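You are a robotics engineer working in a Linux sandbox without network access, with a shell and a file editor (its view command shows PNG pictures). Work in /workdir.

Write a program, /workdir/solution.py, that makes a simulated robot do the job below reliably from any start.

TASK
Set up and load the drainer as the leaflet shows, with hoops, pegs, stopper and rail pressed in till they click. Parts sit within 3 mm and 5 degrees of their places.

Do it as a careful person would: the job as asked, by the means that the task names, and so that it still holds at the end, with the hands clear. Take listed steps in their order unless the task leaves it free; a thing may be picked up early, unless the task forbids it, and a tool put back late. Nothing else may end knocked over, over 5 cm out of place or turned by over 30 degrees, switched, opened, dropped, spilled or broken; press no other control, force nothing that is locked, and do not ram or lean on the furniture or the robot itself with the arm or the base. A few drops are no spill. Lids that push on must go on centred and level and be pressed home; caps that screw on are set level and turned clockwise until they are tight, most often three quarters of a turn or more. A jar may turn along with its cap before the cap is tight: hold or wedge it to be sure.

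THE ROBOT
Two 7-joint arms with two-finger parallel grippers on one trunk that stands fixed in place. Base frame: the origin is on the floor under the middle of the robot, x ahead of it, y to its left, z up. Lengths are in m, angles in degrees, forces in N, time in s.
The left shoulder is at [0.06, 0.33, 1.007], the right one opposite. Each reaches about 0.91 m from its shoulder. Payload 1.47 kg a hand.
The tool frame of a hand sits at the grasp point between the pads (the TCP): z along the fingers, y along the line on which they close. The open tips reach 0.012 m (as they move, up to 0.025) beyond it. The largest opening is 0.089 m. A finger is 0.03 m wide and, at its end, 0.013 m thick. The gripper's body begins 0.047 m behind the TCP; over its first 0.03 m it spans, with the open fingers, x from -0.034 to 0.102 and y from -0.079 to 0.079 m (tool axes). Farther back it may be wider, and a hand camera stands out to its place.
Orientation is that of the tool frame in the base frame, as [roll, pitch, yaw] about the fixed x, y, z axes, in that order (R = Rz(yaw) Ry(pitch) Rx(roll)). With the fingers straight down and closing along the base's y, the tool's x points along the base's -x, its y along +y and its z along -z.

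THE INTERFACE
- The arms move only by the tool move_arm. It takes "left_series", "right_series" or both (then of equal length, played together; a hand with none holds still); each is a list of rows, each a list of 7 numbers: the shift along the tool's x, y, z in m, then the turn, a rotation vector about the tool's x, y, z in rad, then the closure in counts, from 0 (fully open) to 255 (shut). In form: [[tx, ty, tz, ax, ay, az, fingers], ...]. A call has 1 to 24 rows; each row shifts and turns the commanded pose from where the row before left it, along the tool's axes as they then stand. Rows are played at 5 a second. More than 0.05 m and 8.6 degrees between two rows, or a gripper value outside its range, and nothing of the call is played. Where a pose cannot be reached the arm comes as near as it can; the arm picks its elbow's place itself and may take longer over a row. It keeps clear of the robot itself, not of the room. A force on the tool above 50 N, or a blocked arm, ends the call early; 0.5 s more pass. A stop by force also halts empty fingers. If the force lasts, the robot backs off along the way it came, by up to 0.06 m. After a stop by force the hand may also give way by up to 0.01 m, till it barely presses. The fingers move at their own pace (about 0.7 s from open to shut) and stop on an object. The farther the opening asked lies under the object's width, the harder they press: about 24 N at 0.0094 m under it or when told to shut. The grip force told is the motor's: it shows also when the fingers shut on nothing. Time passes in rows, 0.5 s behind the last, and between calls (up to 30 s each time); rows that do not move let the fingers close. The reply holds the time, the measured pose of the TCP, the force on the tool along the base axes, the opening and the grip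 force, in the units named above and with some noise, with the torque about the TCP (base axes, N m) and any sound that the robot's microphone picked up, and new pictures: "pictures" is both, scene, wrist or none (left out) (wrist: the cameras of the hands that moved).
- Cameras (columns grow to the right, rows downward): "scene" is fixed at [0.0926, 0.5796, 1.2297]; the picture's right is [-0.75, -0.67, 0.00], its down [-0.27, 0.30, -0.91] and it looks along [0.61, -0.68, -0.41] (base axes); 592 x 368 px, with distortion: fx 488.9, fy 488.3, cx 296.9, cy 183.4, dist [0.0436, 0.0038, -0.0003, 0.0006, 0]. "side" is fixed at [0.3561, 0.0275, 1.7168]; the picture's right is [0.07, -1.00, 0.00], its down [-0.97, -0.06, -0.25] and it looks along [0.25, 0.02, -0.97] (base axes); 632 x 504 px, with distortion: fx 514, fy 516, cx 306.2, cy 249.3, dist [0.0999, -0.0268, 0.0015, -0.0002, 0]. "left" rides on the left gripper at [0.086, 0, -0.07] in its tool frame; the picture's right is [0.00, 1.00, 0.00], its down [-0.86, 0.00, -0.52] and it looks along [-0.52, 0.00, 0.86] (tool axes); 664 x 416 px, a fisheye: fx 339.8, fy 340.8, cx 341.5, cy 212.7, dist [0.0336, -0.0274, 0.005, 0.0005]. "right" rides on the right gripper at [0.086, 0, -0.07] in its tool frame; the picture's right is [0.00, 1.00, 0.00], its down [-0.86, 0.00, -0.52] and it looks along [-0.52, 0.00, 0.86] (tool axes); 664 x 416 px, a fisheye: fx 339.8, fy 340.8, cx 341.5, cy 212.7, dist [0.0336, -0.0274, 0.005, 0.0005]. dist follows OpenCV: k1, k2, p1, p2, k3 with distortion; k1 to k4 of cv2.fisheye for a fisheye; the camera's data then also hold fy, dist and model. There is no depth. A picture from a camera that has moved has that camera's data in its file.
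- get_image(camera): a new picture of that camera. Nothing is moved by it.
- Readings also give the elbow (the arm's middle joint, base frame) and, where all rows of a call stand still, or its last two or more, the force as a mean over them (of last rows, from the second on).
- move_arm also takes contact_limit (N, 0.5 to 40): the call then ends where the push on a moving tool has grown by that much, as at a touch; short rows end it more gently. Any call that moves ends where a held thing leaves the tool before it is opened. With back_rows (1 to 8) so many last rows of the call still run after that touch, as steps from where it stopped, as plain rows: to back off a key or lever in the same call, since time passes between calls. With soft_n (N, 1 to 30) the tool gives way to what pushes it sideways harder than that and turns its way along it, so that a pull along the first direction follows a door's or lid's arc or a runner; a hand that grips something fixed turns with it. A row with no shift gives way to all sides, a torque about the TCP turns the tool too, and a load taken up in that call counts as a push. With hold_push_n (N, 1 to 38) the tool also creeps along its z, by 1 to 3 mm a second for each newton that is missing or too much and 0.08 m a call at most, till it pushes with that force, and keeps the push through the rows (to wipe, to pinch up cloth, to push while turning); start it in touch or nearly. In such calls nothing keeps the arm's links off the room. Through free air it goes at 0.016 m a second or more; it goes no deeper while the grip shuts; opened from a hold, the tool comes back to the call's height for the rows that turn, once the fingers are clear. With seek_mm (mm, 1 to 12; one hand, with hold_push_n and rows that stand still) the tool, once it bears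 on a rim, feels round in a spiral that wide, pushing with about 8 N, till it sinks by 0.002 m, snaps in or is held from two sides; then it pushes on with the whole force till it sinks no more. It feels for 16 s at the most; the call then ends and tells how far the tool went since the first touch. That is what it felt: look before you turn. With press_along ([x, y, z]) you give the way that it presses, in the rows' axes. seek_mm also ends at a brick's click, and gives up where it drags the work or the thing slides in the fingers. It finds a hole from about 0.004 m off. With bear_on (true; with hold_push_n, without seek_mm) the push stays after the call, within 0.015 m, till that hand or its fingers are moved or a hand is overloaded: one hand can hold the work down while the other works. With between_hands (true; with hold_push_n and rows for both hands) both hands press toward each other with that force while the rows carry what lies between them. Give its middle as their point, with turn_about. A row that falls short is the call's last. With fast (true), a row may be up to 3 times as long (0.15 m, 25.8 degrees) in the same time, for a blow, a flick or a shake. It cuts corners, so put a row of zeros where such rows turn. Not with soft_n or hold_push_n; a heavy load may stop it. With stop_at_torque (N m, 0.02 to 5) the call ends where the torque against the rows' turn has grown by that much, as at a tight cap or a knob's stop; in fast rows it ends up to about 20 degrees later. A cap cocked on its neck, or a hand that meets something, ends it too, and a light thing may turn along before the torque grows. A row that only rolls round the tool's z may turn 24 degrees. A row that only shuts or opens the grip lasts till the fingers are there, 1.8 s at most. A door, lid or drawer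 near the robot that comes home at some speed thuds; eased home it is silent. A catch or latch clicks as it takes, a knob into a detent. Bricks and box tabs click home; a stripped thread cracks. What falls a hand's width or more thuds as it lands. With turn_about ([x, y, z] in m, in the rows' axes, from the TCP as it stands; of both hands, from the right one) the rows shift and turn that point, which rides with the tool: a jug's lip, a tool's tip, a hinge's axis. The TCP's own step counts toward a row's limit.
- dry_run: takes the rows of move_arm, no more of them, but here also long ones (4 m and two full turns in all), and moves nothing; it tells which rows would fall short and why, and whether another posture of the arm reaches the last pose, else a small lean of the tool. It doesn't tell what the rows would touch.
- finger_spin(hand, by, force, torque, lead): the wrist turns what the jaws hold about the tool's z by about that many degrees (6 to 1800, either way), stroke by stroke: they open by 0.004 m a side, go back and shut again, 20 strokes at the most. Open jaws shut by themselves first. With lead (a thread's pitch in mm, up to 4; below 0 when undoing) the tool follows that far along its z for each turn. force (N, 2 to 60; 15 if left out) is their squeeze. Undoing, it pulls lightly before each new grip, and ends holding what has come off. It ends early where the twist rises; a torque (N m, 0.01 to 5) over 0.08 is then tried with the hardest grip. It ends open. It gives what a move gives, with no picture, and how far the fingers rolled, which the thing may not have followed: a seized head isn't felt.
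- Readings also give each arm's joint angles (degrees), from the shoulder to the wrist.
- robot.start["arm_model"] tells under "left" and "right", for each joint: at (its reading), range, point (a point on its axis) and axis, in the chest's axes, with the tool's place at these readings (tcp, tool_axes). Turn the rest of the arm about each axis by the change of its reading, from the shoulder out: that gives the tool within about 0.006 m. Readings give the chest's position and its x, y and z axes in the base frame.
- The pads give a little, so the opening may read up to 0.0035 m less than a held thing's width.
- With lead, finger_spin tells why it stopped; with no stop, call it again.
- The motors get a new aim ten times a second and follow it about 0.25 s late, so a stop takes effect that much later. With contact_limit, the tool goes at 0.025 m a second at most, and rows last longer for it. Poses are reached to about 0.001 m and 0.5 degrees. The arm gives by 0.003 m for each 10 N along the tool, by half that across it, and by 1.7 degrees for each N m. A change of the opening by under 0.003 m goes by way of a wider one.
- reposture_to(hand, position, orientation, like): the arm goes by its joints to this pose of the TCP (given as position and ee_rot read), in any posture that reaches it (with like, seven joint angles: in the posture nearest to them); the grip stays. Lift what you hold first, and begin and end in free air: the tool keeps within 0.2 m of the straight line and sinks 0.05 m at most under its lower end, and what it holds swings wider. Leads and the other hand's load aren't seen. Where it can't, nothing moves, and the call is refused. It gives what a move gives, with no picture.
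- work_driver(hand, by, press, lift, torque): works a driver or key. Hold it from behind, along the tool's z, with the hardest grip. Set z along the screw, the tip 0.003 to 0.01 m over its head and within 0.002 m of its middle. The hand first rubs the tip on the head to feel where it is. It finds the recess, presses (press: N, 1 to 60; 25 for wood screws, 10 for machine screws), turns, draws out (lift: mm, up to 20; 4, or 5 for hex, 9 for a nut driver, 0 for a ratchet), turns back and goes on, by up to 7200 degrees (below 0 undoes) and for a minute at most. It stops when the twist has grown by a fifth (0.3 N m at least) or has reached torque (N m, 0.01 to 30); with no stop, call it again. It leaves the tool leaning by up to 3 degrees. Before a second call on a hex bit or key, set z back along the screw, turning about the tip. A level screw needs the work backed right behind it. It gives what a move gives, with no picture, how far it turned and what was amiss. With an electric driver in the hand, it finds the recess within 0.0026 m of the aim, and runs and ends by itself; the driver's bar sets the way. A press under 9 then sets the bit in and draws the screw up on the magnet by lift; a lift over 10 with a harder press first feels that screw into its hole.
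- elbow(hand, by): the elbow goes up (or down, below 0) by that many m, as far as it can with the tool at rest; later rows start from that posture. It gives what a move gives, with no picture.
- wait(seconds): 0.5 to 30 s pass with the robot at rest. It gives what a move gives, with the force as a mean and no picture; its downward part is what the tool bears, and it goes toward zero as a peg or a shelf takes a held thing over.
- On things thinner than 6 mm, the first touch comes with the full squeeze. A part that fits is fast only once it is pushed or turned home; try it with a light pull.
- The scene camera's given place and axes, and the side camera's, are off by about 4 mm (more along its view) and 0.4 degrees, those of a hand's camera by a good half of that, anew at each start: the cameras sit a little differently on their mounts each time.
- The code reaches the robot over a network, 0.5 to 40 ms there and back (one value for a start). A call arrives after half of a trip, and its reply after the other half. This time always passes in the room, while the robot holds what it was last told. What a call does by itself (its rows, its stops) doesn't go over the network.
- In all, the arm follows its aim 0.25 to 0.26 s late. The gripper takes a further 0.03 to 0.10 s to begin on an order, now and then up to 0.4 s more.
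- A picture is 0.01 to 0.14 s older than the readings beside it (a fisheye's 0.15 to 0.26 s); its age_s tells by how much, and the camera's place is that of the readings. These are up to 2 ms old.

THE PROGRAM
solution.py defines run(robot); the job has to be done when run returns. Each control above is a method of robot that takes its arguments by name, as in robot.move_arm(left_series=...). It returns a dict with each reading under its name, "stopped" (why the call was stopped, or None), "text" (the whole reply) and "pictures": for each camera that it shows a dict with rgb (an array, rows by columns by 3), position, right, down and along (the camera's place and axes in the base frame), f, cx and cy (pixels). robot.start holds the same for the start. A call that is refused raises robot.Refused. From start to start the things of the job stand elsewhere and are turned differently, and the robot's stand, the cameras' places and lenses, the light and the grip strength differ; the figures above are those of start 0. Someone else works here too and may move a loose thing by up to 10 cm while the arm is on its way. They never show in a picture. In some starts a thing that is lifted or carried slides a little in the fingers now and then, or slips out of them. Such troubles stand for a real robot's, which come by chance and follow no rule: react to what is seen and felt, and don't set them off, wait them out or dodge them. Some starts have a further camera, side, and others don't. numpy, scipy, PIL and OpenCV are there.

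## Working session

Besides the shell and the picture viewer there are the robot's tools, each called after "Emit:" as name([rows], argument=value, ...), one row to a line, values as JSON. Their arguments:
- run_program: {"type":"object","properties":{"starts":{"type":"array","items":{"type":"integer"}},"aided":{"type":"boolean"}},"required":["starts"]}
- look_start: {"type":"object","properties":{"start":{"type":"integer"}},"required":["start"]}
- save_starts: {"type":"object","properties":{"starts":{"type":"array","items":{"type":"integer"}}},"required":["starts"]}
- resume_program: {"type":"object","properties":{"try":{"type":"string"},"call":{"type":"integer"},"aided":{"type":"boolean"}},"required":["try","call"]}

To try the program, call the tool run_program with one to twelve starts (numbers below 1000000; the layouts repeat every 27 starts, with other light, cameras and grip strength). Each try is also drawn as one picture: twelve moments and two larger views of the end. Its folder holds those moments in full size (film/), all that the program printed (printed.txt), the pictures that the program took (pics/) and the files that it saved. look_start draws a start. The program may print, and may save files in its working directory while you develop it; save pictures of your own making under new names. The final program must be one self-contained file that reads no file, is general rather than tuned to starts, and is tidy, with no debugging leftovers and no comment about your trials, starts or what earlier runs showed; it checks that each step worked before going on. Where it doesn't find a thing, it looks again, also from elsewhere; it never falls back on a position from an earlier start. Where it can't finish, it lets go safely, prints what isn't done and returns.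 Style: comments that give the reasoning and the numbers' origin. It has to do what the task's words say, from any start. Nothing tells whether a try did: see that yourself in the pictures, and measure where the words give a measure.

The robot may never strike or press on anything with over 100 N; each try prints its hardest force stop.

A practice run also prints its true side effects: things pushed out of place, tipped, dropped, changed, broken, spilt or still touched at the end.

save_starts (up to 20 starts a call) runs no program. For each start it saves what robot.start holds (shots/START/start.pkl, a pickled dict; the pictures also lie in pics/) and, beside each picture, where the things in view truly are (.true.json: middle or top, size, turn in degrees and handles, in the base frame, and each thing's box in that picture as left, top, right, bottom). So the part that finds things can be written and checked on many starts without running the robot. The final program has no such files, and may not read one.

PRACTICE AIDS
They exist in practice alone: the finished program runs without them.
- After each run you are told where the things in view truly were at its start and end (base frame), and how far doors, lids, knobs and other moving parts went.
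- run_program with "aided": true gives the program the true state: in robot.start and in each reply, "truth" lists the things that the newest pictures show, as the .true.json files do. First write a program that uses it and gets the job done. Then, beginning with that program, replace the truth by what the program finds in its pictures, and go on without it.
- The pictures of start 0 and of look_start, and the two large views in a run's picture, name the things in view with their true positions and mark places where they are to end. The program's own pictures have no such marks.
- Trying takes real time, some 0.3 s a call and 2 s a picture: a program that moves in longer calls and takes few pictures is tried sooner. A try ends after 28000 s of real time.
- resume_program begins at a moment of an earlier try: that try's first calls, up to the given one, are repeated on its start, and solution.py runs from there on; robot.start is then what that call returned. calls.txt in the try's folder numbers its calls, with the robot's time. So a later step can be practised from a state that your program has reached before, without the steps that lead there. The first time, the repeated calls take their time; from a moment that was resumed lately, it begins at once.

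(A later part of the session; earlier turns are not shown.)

```bash
cd /workdir && ls && cat src/1_geometry.py src/2_models.py
```

```text
ba.py
camlib.py
dev.py
e1.py
e2.py
e3.py
e4.py
e5.py
e6.py
kin.py
lib0.py
meas.py
mont.py
mounts.pkl
pics
runs
shots
solution.py
src
start0
t1.py
t2.py
t3.py
t4.py
t5.py
t6.py
t7.py
v
"""Set up and load the dish drainer as its leaflet shows.

The program carries a solid model of every part. The hand cameras find the
parts by matching the models' edges, a planner picks a hand and a grip that
are in reach and free of collisions at both ends of each transfer, and every
part is measured again in the hand, over its place, before it is set down.

Lengths are in metres unless they are written with MM or stand in a model,
and poses are 4 x 4 matrices in the robot's base frame.
"""
import functools
import itertools

import cv2
import numpy as np
from scipy.spatial.transform import Rotation

MM = 0.001
EX, EY, EZ = np.eye(3)


# ---------------------------------------------------------------- poses

def unit(v):
    v = np.asarray(v, float)
    return v / np.maximum(np.linalg.norm(v, axis=-1, keepdims=True), 1e-12)


def pose(turn=np.eye(3), place=(0, 0, 0)):
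    """Poses from rotation matrices and positions; both may be stacks."""
    turn, place = np.asarray(turn, float), np.asarray(place, float)
    out = np.zeros(np.broadcast_shapes(turn.shape[:-2], place.shape[:-1]) + (4, 4))
    out[..., :3, :3], out[..., :3, 3], out[..., 3, 3] = turn, place, 1
    return out


def at(x=0.0, y=0.0, z=0.0):
    return pose(place=(x, y, z))


def spin(vector):
    """Rotation matrices from rotation vectors."""
    vector = np.asarray(vector, float)
    flat = Rotation.from_rotvec(vector.reshape(-1, 3)).as_matrix()
    return flat.reshape(vector.shape + (3,))


def spin_of(turn):
    """Rotation vectors from rotation matrices or poses."""
    flat = Rotation.from_matrix(turn[..., :3, :3].reshape(-1, 3, 3)).as_rotvec()
    return flat.reshape(turn.shape[:-2] + (3,))


def about(axis, degrees):
    return pose(spin(np.radians(degrees) * np.asarray(axis, float)))


def inverse(T):
    back = np.swapaxes(T[..., :3, :3], -1, -2)
    return pose(back, -np.einsum("...ij,...j->...i", back, T[..., :3, 3]))


def apply(T, points):
    return points @ T[:3, :3].T + T[:3, 3]


def shifted(T, by):
    """The pose moved by a vector given in the base frame."""
    return pose(T[..., :3, :3], T[..., :3, 3] + by)


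def angle_between(a, b):
    return np.degrees(np.arccos(np.clip(np.sum(unit(a) * unit(b), -1), -1, 1)))


def swing(a, b):
    """The smallest rotation, as a vector, that takes direction a to b."""
    return unit(np.cross(a, b)) * np.radians(angle_between(a, b))[..., None]


# ---------------------------------------------------------------- shapes
# A solid is convex and is given by two rings of corners, in mm, that run
# anticlockwise seen from above: the lower ring and the upper one.

def ring(outline, z):
    return np.column_stack([outline, np.full(len(outline), float(z))])


def rectangle(half_x, half_y, x=0, y=0, corner=0):
    signs = np.array([(1, 1), (-1, 1), (-1, -1), (1, -1)])
    middles = signs * (half_x - corner, half_y - corner) + (x, y)
    if not corner:
        return middles.astype(float)
    angles = np.radians(90 * np.arange(4)[:, None] + (0, 22.5, 45, 67.5, 90))
    arcs = corner * np.stack([np.cos(angles), np.sin(angles)], -1)
    return (middles[:, None] + arcs).reshape(-1, 2)


def circle(radius, x=0, y=0, sides=24):
    angles = np.arange(sides) * 2 * np.pi / sides
    return np.column_stack([x + radius * np.cos(angles), y + radius * np.sin(angles)])


def prism(outline, z0, z1):
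    return ring(outline, z0), ring(outline, z1)


def box(x0, x1, y0, y1, z0, z1):
    return prism(rectangle(abs(x1 - x0) / 2, abs(y1 - y0) / 2,
                           (x0 + x1) / 2, (y0 + y1) / 2), z0, z1)


def cone(r0, r1, z0, z1, sides=24):
    return ring(circle(r0, sides=sides), z0), ring(circle(r1, sides=sides), z1)


def wall(outer, inner, z0, z1):
    """The wall between two outlines, as one solid for each side."""
    return [prism(np.array([outer[i - 1], outer[i], inner[i], inner[i - 1]]), z0, z1)
            for i in range(len(outer))]


class Shape:
    """A union of convex solids, with sample points along its edges.

    marks are closed lines on faces that look up (the mouth of a socket, a
    painted line): they show as edges but need no solid of their own.
    """

    def __init__(self, solids, marks=(), spacing=3.0):
        self.corners = np.vstack([r for solid in solids for r in solid]) * MM
        low, high = self.corners.min(0), self.corners.max(0)
        self.middle, self.radius = (low + high) / 2, np.linalg.norm(high - low) / 2
        normals, offsets, lines = [], [], []
        for lower, upper in solids:
            sides = unit(np.cross(np.roll(lower, -1, 0) - lower, upper - lower))
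            normals.append(np.vstack([sides, -EZ, EZ]))
            offsets.append(np.r_[np.sum(sides * lower, 1), -lower[0, 2], upper[0, 2]] * MM)
            caps = np.tile(EZ, (len(sides), 1))
            lines += [(lower, np.roll(lower, -1, 0), sides, -caps),
                      (upper, np.roll(upper, -1, 0), sides, caps),
                      (lower, upper, np.roll(sides, 1, 0), sides)]
        self.normals, self.offsets = np.vstack(normals), np.concatenate(offsets)
        self.firsts = np.cumsum([0] + [len(n) for n in normals[:-1]])
        self.spacing = spacing * MM
        if spacing:
            self.sample_edges(lines, marks, spacing)

    def sample_edges(self, lines, marks, spacing):
        """Keep, for each sample, its direction and the two faces that meet there."""
        solid_count = sum(len(line[0]) for line in lines)
        for mark in marks:
            up = np.tile(EZ, (len(mark), 1))
            lines = lines + [(mark, np.roll(mark, -1, 0), up, up)]
        start, end, first, second = (np.vstack(column) for column in zip(*lines))
        length = np.linalg.norm(end - start, axis=1)
        reached = np.cumsum(length)
        stations = np.arange(spacing / 2, reached[-1], spacing)
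        i = np.searchsorted(reached, stations)
        along = unit(end - start)[i]
        points = (end[i] - along * (reached[i] - stations)[:, None]) * MM
        first, second, marked = first[i], second[i], i >= solid_count
        smooth = (angle_between(first, second) < 31) & ~marked
        # Probe the three quarters round an edge that its own solid leaves
        # free. With one or all three filled, two solids merely join there.
        filled = sum((self.distance(points + 0.2 * MM * side) < 0).astype(int)
                     for side in (first - second, second - first, first + second))
        buried = self.distance(points + 0.2 * MM * (first + second)) < 0
        keep = np.where(smooth | marked, ~buried, filled == 0)
        self.points, self.along, self.smooth = points[keep], along[keep], smooth[keep]
        self.first, self.second = first[keep], second[keep]

    def distance(self, points):
        """Signed distance, a little short beyond edges and corners."""
        heights = points @ self.normals.T - self.offsets
        return np.maximum.reduceat(heights, self.firsts, axis=1).min(1)

    def hides(self, points, eye):
        """Which points the shape hides from the eye (both in its own frame)."""
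        rays = eye - points
        share = np.clip(np.sum((self.middle - points) * rays, 1) / np.sum(rays * rays, 1), 0, 1)
        near = np.linalg.norm(points + share[:, None] * rays - self.middle, axis=1) < self.radius
        hidden = np.zeros(len(points), bool)
        if near.any():
            here = points[near] @ self.normals.T - self.offsets
            there = self.normals @ eye - self.offsets
            with np.errstate(divide="ignore", invalid="ignore"):
                crossing = here / (here - there)
            enters = np.where(here > 0, np.where(there > 0, 2, crossing), 0)
            leaves = np.where(there > 0, crossing, 1)
            crossed = (np.maximum.reduceat(enters, self.firsts, axis=1)
                       < np.minimum.reduceat(leaves, self.firsts, axis=1))
            outside = np.maximum.reduceat(there, self.firsts) > 0   # not the camera's own case
            hidden[near] = crossed[:, outside].any(1)
        return hidden

    def facing(self, eye):
        """Edge samples that face the eye: creases, and the outline of round sides."""
        rays = eye - self.points
        first, second = np.sum(rays * self.first, 1) > 0, np.sum(rays * self.second, 1) > 0
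        return np.flatnonzero(np.where(self.smooth, first != second, first | second))

    def skin(self, chosen):
        """The samples lifted just off the surface, so that they do not hide themselves."""
        return self.points[chosen] + 0.3 * MM * (self.first[chosen] + self.second[chosen])


# ---------------------------------------------------------------- the parts
# All sizes are in mm and were measured on the parts. Each part's frame has its
# origin under its foot and z up, as it stands in the finished drainer.

FLOOR = 8                                   # the tray's floor and the seat of every socket
HOOP_SLOTS = [(-110, 0), (-80, 0), (-50, 0)]
PEG_SOCKETS = [(8, 35), (8, -35)]
DRAIN = (75, -52)
RAIL_SLOT = (117, 15)

BASE = Shape(
    [prism(rectangle(131.5, 71.5, corner=8.5), 0, FLOOR)]
    + wall(rectangle(135, 75, corner=12), rectangle(131.5, 71.5, corner=8.5), 0, 16)
    + [prism(rectangle(9.5, 28.5, *p), FLOOR, 20) for p in HOOP_SLOTS]
    + [box(-120, -40, 31 * s, 36 * s, FLOOR, 30) for s in (1, -1)]
    + [prism(circle(12, *p), FLOOR, 20) for p in PEG_SOCKETS]
    + [prism(circle(12, *DRAIN), FLOOR, 16), prism(rectangle(9.5, 53.5, *RAIL_SLOT), FLOOR, 20)],
    [ring(rectangle(6.7, 25.7, *p), 20) for p in HOOP_SLOTS]
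    + [ring(circle(7.7, *p), 20) for p in PEG_SOCKETS]
    + [ring(circle(6.6, *DRAIN), 16), ring(rectangle(6.7, 50.7, *RAIL_SLOT), 20)],
    spacing=4)

# The parts board, with z = 0 on its top. Its holders are things to keep off.
BOARD_HALF, BOARD_THICKNESS = (330, 140), 12
HOLDERS = ([(9.5, 28.5, x, -94.5, 8) for x in (-110, -65, -20)]
           + [(9.5, 53.5, 185, 55.5, 8), (21.5, 5, 240, -94.5, 25)])
BOARD = Shape(
    [prism(rectangle(*BOARD_HALF), -BOARD_THICKNESS, 0)]
    + [prism(rectangle(*h[:4]), 0, h[4]) for h in HOLDERS]
    + [prism(circle(10.5, x, -94.5), 0, 8) for x in (30, 75)]
    + [box(x + 8 * s, x + 12 * s, 5, 116, 0, 65) for x in (-196, -261) for s in (1, -1)],
    spacing=5)

HOOP = Shape([box(-6, 6, -25, 25, 0, 17.5), box(-6, 6, -25, 25, 69, 78)]
             + [box(-6, 6, 18 * s, 25 * s, 17.5, 69) for s in (1, -1)])
PEG = Shape([cone(7, 7, 0, 57), cone(7, 6.3, 57, 57.7)], spacing=2)
STOPPER = Shape([cone(6, 6, 0, 8), cone(8.8, 8.8, 8, 23.6)], spacing=1.5)
RAIL = Shape([box(-6, 6, -50, 50, 0, 15.5)]
             + [box(-2.7, 2.7, 42.4 * s, 48.4 * s, 15.5, 120) for s in (1, -1)]
             + [box(-2.7, 2.7, -42.4, 42.4, z, z + 10) for z in (41, 101)])
# The cup's hook is on its +x side; two pairs of ribs form the divider's groove.
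CUP = Shape([box(-26, 13, -34.4, 34.4, 0, 3)]
            + wall(rectangle(22, 36.8, -6.5), rectangle(19.5, 34.4, -6.5), 0, 84)
            + [box(13.5, 28.4, -35, 35, 84, 86.7), box(26, 28.4, -35, 35, 71.5, 84)]
            + [box(x, x + 3, 2 * s, 5.2 * s, 3, 77) for x in (-26, 10) for s in (1, -1)])
DIVIDER = Shape([box(-18.5, 18.5, -1.5, 1.5, 0, 84), box(-13.5, 13.5, -6, 6, 84, 99)])
# The saucer's z is its axis and points to its hollow side.
SAUCER = Shape([cone(30, 60, 0, 9.5, 48), cone(60, 60, 9.5, 14, 48)],
               [ring(circle(60.1, sides=48), 9.5)], spacing=4)
GLASS = Shape([cone(28.3, 23.7, 0, 71.5, 36)])    # upside down, mouth at z = 0


def tip_reach(opening):
    """How far the finger tips stand beyond the TCP: the fingers swing on 60 mm links."""
    return np.sqrt(0.06 ** 2 - (opening / 2 - 0.007) ** 2) - 0.035


@functools.lru_cache(maxsize=None)
def hand_shape(opening_mm):
    """The gripper, its camera and the wrist, in the tool frame."""
    half, tip = opening_mm / 2, tip_reach(opening_mm * MM) / MM
    solids = [box(-34, 34, -52, 52, -155, -45), box(-15, 15, -88, 88, -85, -45),
              box(-57, -33, -30, 30, -122, -78), box(34, 109, -17, 17, -102, -64),
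              cone(40, 40, -250, -155, 8)]
    for s in (1, -1):
        solids += [box(-15, 15, s * half, s * (half + 7), tip - 38, tip),
                   box(-12, 12, s * half, s * (half + 13), tip - 50, tip - 8),
                   box(-15, 15, s * (half + 4), s * (half + 30), -45, tip - 38)]
    return Shape(solids, spacing=0)


# Colours as log(red / green), log(blue / green) and log(brightness / the
# picture's median), each with its tolerance. Shade changes only the last.
COLOURS = {"teal": ((-0.65, -0.05, 0.0), (0.22, 0.15, 1.0)),
           "orange": ((0.52, -0.85, 0.3), (0.15, 0.22, 1.0)),
           "amber": ((0.38, -0.42, -0.2), (0.13, 0.17, 0.7)),
           "blue": ((-0.22, 0.40, -0.2), (0.18, 0.20, 1.0)),
           "black": ((0.03, -0.06, -1.15), (0.15, 0.15, 0.35)),
           "pale": ((0.02, -0.05, 0.65), (0.13, 0.13, 0.5)),
           "brown": ((0.13, -0.11, -0.2), (0.13, 0.13, 0.4))}


def lattice(xs, ys, zs):
    return np.array(list(itertools.product(xs, ys, zs)), float)


class Kind:
    """What the parts of one kind have in common.

    core: points inside the part (mm) that show its colour from every side.
    stances: the ways it can rest, as turns; the first is how it is laid out.
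    twins: the turns that leave it looking the same (round: any about its z).
    """

    def __init__(self, name, shape, colour, core, stances=(np.eye(4),), twins=(0,), round_=False):
        self.name, self.shape, self.round = name, shape, round_
        self.colour, self.core = list(COLOURS).index(colour), np.asarray(core, float) * MM
        self.twins = [about(EZ, angle) for angle in twins]
        self.stances = [shifted(s, -apply(s, shape.corners)[:, 2].min() * EZ
                                - apply(s, shape.middle) * (1, 1, 0)) for s in stances]


UPRIGHT, INVERTED = np.eye(4), about(EX, 180)
TRAY = Kind("base", BASE, "pale", lattice((-25, 40, 95), (-20, 20, 55), (FLOOR,)))
PARTS_BOARD = Kind("board", BOARD, "brown", lattice((-300, -150, 150, 300), (-125, -40), (0,)))
HOOPS = Kind("hoop", HOOP, "teal",
             np.vstack([lattice((0,), (-21.5, 21.5), (12, 32, 52, 73)), lattice((0,), (-7, 7), (12, 73))]),
             (UPRIGHT, about(EY, 90), about(EX, 90)), twins=(0, 180))
PEGS = Kind("peg", PEG, "orange", lattice((0,), (0,), (13, 23, 33, 43, 53)),
            (UPRIGHT, about(EY, 90)), round_=True)
STOPPERS = Kind("stopper", STOPPER, "black", lattice((-4, 4), (-4, 4), (12, 20)),
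                (UPRIGHT, about(EY, 90), INVERTED), round_=True)
RAILS = Kind("rail", RAIL, "teal", lattice((0,), (-44, -22, 0, 22, 44), (12,)),
             (UPRIGHT, about(EY, 91.5)), twins=(0, 180))
CUPS = Kind("cup", CUP, "pale", lattice((-24, 11), (-32, 0, 32), (40, 80)),
            (UPRIGHT, about(EY, -90), about(EX, 90), about(EX, -90), about(EY, 80), INVERTED))
DIVIDERS = Kind("divider", DIVIDER, "teal",
                np.vstack([lattice((-13, 13), (0,), (6, 30, 54, 78)), lattice((-8, 8), (0,), (92,))]),
                (about(EX, 87), about(EY, 90)), twins=(0, 180))
SAUCERS = Kind("saucer", SAUCER, "blue", ring(circle(60, sides=24), 12),
               (about(EY, 90), UPRIGHT, INVERTED), round_=True)
GLASSES = Kind("glass", GLASS, "amber", lattice((-10, 10), (-10, 10), (30, 66)),
               (UPRIGHT, about(EY, 86.3), INVERTED), round_=True)


class Thing:
    """One thing in the room, as the program believes it to be."""

    def __init__(self, kind, place):
        self.kind, self.shape, self.pose = kind, kind.shape, place

    @property
    def middle(self):
        return apply(self.pose, self.shape.middle)
```

```bash
cd /workdir && cat src/3_vision.py
```

```text
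# ---------------------------------------------------------------- pictures

def edge_field(image):
    """Edge contrast times (cos, sin) of twice the gradient's angle, from all three colours."""
    gx, gy = (cv2.Scharr(image, cv2.CV_32F, *d, scale=1 / 32) for d in ((1, 0), (0, 1)))
    total = np.ones((1, 3), np.float32)
    field = np.dstack([cv2.transform(gx * gx - gy * gy, total), cv2.transform(2 * gx * gy, total)])
    size = np.sqrt(cv2.magnitude(field[..., 0], field[..., 1])) + 1e-3
    # Contrast is taken relative to the local brightness, so shade counts like sun.
    level = cv2.GaussianBlur(cv2.transform(image, total / 3), (0, 0), 3) + 25
    return field / (size * level)[..., None]


def sample(image, pixels):
    pixels = pixels.astype(np.float32)
    return cv2.remap(image, pixels[..., 0], pixels[..., 1], cv2.INTER_LINEAR)


class View:
    """One picture of a hand camera, and where the hands were when it was taken."""

    def __init__(self, picture, arm, hands):
        self.lens, self.arm, self.hands, self.tool = picture, arm, hands, arm.pose
        self.image = cv2.GaussianBlur(picture["rgb"].astype(np.float32), (0, 0), 0.6)
        self.edges = edge_field(self.image)

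    def tints(self):
        """How well each pixel fits each of the colours (0 to 255)."""
        red, green, blue = cv2.split(np.log(self.image + 4))
        measures = np.dstack([red - green, blue - green, green - np.median(green)])
        return np.dstack([255 * np.exp(-0.5 * np.sum(((measures - middle) / spread) ** 2, -1))
                          for middle, spread in np.float32(list(COLOURS.values()))]).astype(np.uint8)

    @property
    def camera(self):
        return self.tool @ self.arm.mount

    def project(self, points):
        """Pixels of points, by OpenCV's fisheye model."""
        local = apply(inverse(self.camera), points)
        aside = np.hypot(local[..., 0], local[..., 1]) + 1e-9
        angle = np.arctan2(aside, local[..., 2])
        bent = angle * np.polyval([*self.lens["dist"][::-1], 1], angle ** 2)
        scale = (bent / aside)[..., None] * (self.lens["f"], self.lens["fy"])
        return local[..., :2] * scale + (self.lens["cx"], self.lens["cy"])

    def shows(self, points, blockers=()):
        """Which points lie in the picture and behind neither a hand nor a blocker."""
        camera, pixels = self.camera, self.project(points)
        height, width = self.image.shape[:2]
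        seen = np.all((pixels > 6) & (pixels < (width - 6, height - 6)), -1)
        seen &= angle_between(points - camera[:3, 3], camera[:3, 2]) < 58   # the corners are black
        for shape, place in [*self.hands, *blockers]:
            back = inverse(place)
            seen[seen] = ~shape.hides(apply(back, points[seen]), apply(back, camera[:3, 3]))
        return seen


class Trace:
    """The edges of one thing in one view, and the picture's edges near each of them."""

    PEAKS = 5

    def __init__(self, thing, view, scene, window):
        shape, place, camera = thing.shape, thing.pose, view.camera
        chosen = shape.facing(apply(inverse(place), camera[:3, 3]))
        self.whole = len(chosen)
        blockers = [(t.shape, t.pose) for t in scene if t is not thing] + [(shape, place)]
        chosen = chosen[view.shows(apply(place, shape.skin(chosen)), blockers)]
        self.thing, self.view, self.chosen = thing, view, chosen
        self.points = apply(place, shape.points[chosen])
        self.pixels = view.project(self.points)
        if not len(chosen):
            return
        slopes = np.stack([view.project(self.points + 1e-4 * e) - self.pixels
                           for e in np.eye(3)], -1) / 1e-4
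        tangent = np.einsum("nij,nj->ni", slopes, shape.along[chosen] @ place[:3, :3].T)
        self.normal = unit(tangent[:, ::-1] * (1, -1))
        self.slope = np.einsum("ni,nij->nj", self.normal, slopes)
        # Errors along an edge go together, so 20 pixels of it count as one reading.
        self.weight = np.linalg.norm(tangent, axis=1) * shape.spacing / 20
        self.find_peaks(window)

    def find_peaks(self, window):
        steps = np.arange(-window, window + 0.1, 0.5)
        nx, ny = self.normal.T
        field = sample(self.view.edges, self.pixels[:, None] + steps[:, None] * self.normal[:, None])
        line = field[..., 0] * (nx * nx - ny * ny)[:, None] + field[..., 1] * (2 * nx * ny)[:, None]
        before, here, after = line[:, :-4], line[:, 2:-2], line[:, 4:]
        is_peak = (here > line[:, 1:-3]) & (here >= line[:, 3:-1])
        # Grain gives contrasts of up to 0.012; from 0.04 on an edge is beyond doubt.
        strength = np.where(is_peak, np.clip((here - 0.012) / 0.03, 0, 1), 0)
        vertex = 0.5 * (before - after) / np.minimum(before - 2 * here + after, -1e-6)
        best = np.argsort(-strength * here, axis=1)[:, :self.PEAKS]
        self.offsets = np.take_along_axis(steps[2:-2] + np.clip(vertex, -0.5, 0.5), best, 1)
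        self.strength = np.take_along_axis(strength, best, 1)

    def slopes_for(self, centre, axes):
        """Pixels across each edge for a shift along, and a turn about, the given axes."""
        return np.hstack([self.slope @ axes, np.cross(self.points - centre, self.slope) @ axes])

    def agreement(self):
        """For each edge sample, how well an edge of the picture lies on it (0 to 1)."""
        return (self.strength * np.exp(-0.5 * (self.offsets / 1.2) ** 2)).max(1)


def traces(things, views, scene, window=3):
    found = (Trace(thing, view, scene, window) for thing in things for view in views)
    return [t for t in found if len(t.chosen) >= 8]


def doubt(shift, turn, axes=np.eye(3)):
    """How far a pose may be off: mm along, and degrees about, each of three axes."""
    spread = np.zeros((6, 6))
    spread[:3, :3] = axes * np.asarray(shift) * MM
    spread[3:, 3:] = axes * np.radians(turn)
    return spread


def settle_edges(slopes, found, start, blur, tries):
    """The most likely unknowns (in units of their doubt), by annealed soft matching.

    Each edge sample is drawn to the picture's edges near it. The pull reaches
    `blur` pixels at first and narrows, so that close parallel edges sort
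    themselves out. Several starting guesses are run and the best one is kept.
    """
    offsets, strength, weight = (np.concatenate([getattr(t, k) for t in found])
                                 for k in ("offsets", "strength", "weight"))
    guesses = start + np.random.default_rng(0).normal(size=(tries, len(start))) * 0.8
    guesses[0] = start
    for width in np.geomspace(blur, 0.7, 14):
        misses = offsets - ((guesses - start) @ slopes.T)[..., None]
        pulls = strength * np.exp(-0.5 * (misses / width) ** 2)
        support = pulls.sum(-1) + 0.08
        score = np.log(support) @ weight - 0.5 * np.sum(guesses ** 2, 1)
        trust = weight / support / width ** 2
        stiffness = slopes.T * (trust * pulls.sum(-1))[:, None] @ slopes + np.eye(len(start))
        force = (trust * (pulls * misses).sum(-1)) @ slopes - guesses
        guesses = guesses + np.linalg.solve(stiffness, force[..., None])[..., 0]
    return guesses[np.argmax(score)]


def fit(doubts, views, scene, window=10, arms=()):
    """Move the things (doubts: thing -> doubt) so that their edges match the views.

    With arms, the mounts of their cameras are fitted as well. The robot's data
    have them about 3 mm and 0.25 degrees off.
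    """
    owners = [*doubts, *arms]
    spreads = {**doubts, **{arm: doubt(3.5, 0.3) for arm in arms}}
    first = {**{t: t.pose for t in doubts}, **{arm: arm.mount for arm in arms}}
    slots = {owner: slice(6 * i, 6 * i + 6) for i, owner in enumerate(owners)}
    unknowns = np.zeros(6 * len(owners))
    for reach, tries in ((window, 1 if arms else 12), (max(window / 2, 4), 1), (4, 1)):
        found = traces(doubts, views, scene, reach)
        if not found:
            return []
        rows = []
        for t in found:
            row = np.zeros((len(t.points), len(unknowns)))
            row[:, slots[t.thing]] = t.slopes_for(t.thing.middle, np.eye(3)) @ spreads[t.thing]
            if t.view.arm in arms:
                camera = t.view.camera
                row[:, slots[t.view.arm]] = (-t.slopes_for(camera[:3, 3], camera[:3, :3])
                                             @ spreads[t.view.arm])
            rows.append(row)
        unknowns = settle_edges(np.vstack(rows), found, unknowns, reach / 3, tries)
        for owner in owners:
            shift, turn = np.split(spreads[owner] @ unknowns[slots[owner]], 2)
            if owner in doubts:
                middle = apply(first[owner], owner.shape.middle)
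                owner.pose = pose(spin(turn), middle + shift) @ at(*-middle) @ first[owner]
            else:
                owner.mount = first[owner] @ pose(spin(turn), shift)
    return traces(doubts, views, scene)


def match(found):
    """The share of the traced edges that the pictures bear out."""
    total = sum(t.weight.sum() for t in found)
    return sum(t.agreement() @ t.weight for t in found) / total if total else 0.0


def tint(thing, views, scene):
    """How well the thing's core shows its colour where nothing else hides it."""
    core, values = apply(thing.pose, thing.kind.core), []
    blockers = [(t.shape, t.pose) for t in scene if t is not thing]
    for view in views:
        seen = view.shows(core + 0.5 * MM * EZ, blockers)
        if seen.any():
            values.append(sample(view.tints[..., thing.kind.colour], view.project(core[seen])[None])[0])
    return np.concatenate(values).mean() / 255 if values else 0.0


class Search:
    """Looks for things by stacking the views, as seen from above, level by level.

    An edge or a colour that really lies at a level falls on the same spot in
    all views; anything higher or lower is smeared out.
    """

    BINS = 8

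    def __init__(self, views, low, high, cell):
        self.views, self.cell, self.low = views, cell, np.array(low[:2])
        self.size = 8 * np.ceil((np.array(high[:2]) - self.low) / cell / 8).astype(int)
        self.levels = {}

    def level(self, index):
        """Evidence for edges in each of the directions, then for each colour."""
        if index not in self.levels:
            # Projecting every eighth point is enough: the lens bends smoothly.
            xs, ys = (low + self.cell * (np.arange(-8, n + 8, 8) + 3.5) for low, n in zip(self.low, self.size))
            points = lattice(xs, ys, (index * 2 * self.cell,))
            edges = tints = count = 0
            for view in self.views:
                coarse = np.column_stack([view.project(points), view.shows(points)])
                fine = cv2.resize(np.float32(coarse).reshape(len(xs), len(ys), 3), None, fx=8, fy=8)[8:-8, 8:-8]
                seen = np.float32(fine[..., 2:] > 0.75)
                field = edge_field(sample(view.image, fine))
                edges = edges + seen * field / (cv2.magnitude(field[..., 0], field[..., 1])[..., None] + 0.04)
                tints, count = tints + seen * sample(view.tints, fine), count + seen
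            edges, tints = edges / np.maximum(count, 1.5), tints / np.maximum(count, 1.5) / 255
            angles = 2 * np.pi * np.arange(self.BINS) / self.BINS
            maps = [cv2.dilate(edges @ np.float32([np.cos(a), np.sin(a)]), np.ones((3, 3))) for a in angles]
            self.levels[index] = np.stack(maps + list(np.moveaxis(tints, -1, 0))).astype(np.float16)
        return self.levels[index]

    def template(self, kind, stance):
        """The level edges that show from above, and their directions."""
        shape, eye = kind.shape, apply(inverse(stance), np.array([0.01, 0.02, 2.0]))
        chosen = shape.facing(eye)
        chosen = chosen[~shape.hides(shape.skin(chosen), eye)]
        along = shape.along[chosen] @ stance[:3, :3].T
        level = np.flatnonzero(np.abs(along[:, 2]) < 0.6)
        level = level[np.random.default_rng(0).permutation(len(level))[:90]]
        return apply(stance, shape.points[chosen[level]]), along[level]

    def gather(self, points, channels, cache):
        """The mean evidence under the points, for every place of their origin."""
        total = np.zeros(self.size, np.float32)
        steps = np.round(points / (self.cell, self.cell, 2 * self.cell)).astype(int)
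        for (i, j, k), channel in zip(steps, channels):
            if (k, channel) not in cache:
                cache[k, channel] = self.level(k)[channel].astype(np.float32)
            source = cache[k, channel][max(i, 0):max(self.size[0] + i, 0), max(j, 0):max(self.size[1] + j, 0)]
            total[max(-i, 0):, max(-j, 0):][:source.shape[0], :source.shape[1]] += source
        return total / len(points)

    def guesses(self, kind, stances, heights, count):
        """The likeliest poses of a kind, resting in one of the stances at one of the heights."""
        found = []
        for stance in stances:
            points, along = self.template(kind, stance)
            core, cache = apply(stance, kind.core), {}
            span = 360 / len(kind.twins) if abs(stance[2, 2]) > 0.9 else 360
            turns = int(np.radians(span) * np.hypot(*points.T[:2]).max() / (2.5 * self.cell)) + 1
            if kind.round and abs(stance[2, 2]) > 0.9:
                turns = 1
            options = [at(z=z) @ about(EZ, yaw) for z in heights for yaw in np.arange(turns) * span / turns]
            best, which = np.full(self.size, -1.0, np.float32), np.zeros(self.size, int)
            for n, option in enumerate(options):
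                dx, dy, _ = (along @ option[:3, :3].T).T
                bins = np.round(-np.arctan2(dy, dx) / np.pi * self.BINS).astype(int) % self.BINS
                score = ((self.gather(apply(option, points), bins, cache) + 0.05)
                         * (self.gather(apply(option, core), [self.BINS + kind.colour] * len(core), cache) + 0.1))
                which[score > best] = n
                best = np.maximum(best, score)
            for i, j in np.argwhere(best == cv2.dilate(best, np.ones((9, 9)))):
                found.append((best[i, j], at(*(self.low + self.cell * np.array([i, j]))) @ options[which[i, j]] @ stance))
        found.sort(key=lambda entry: -entry[0])
        self.scores = [s for s, _ in found[:count]]
        return [place for _, place in found[:count]]
```

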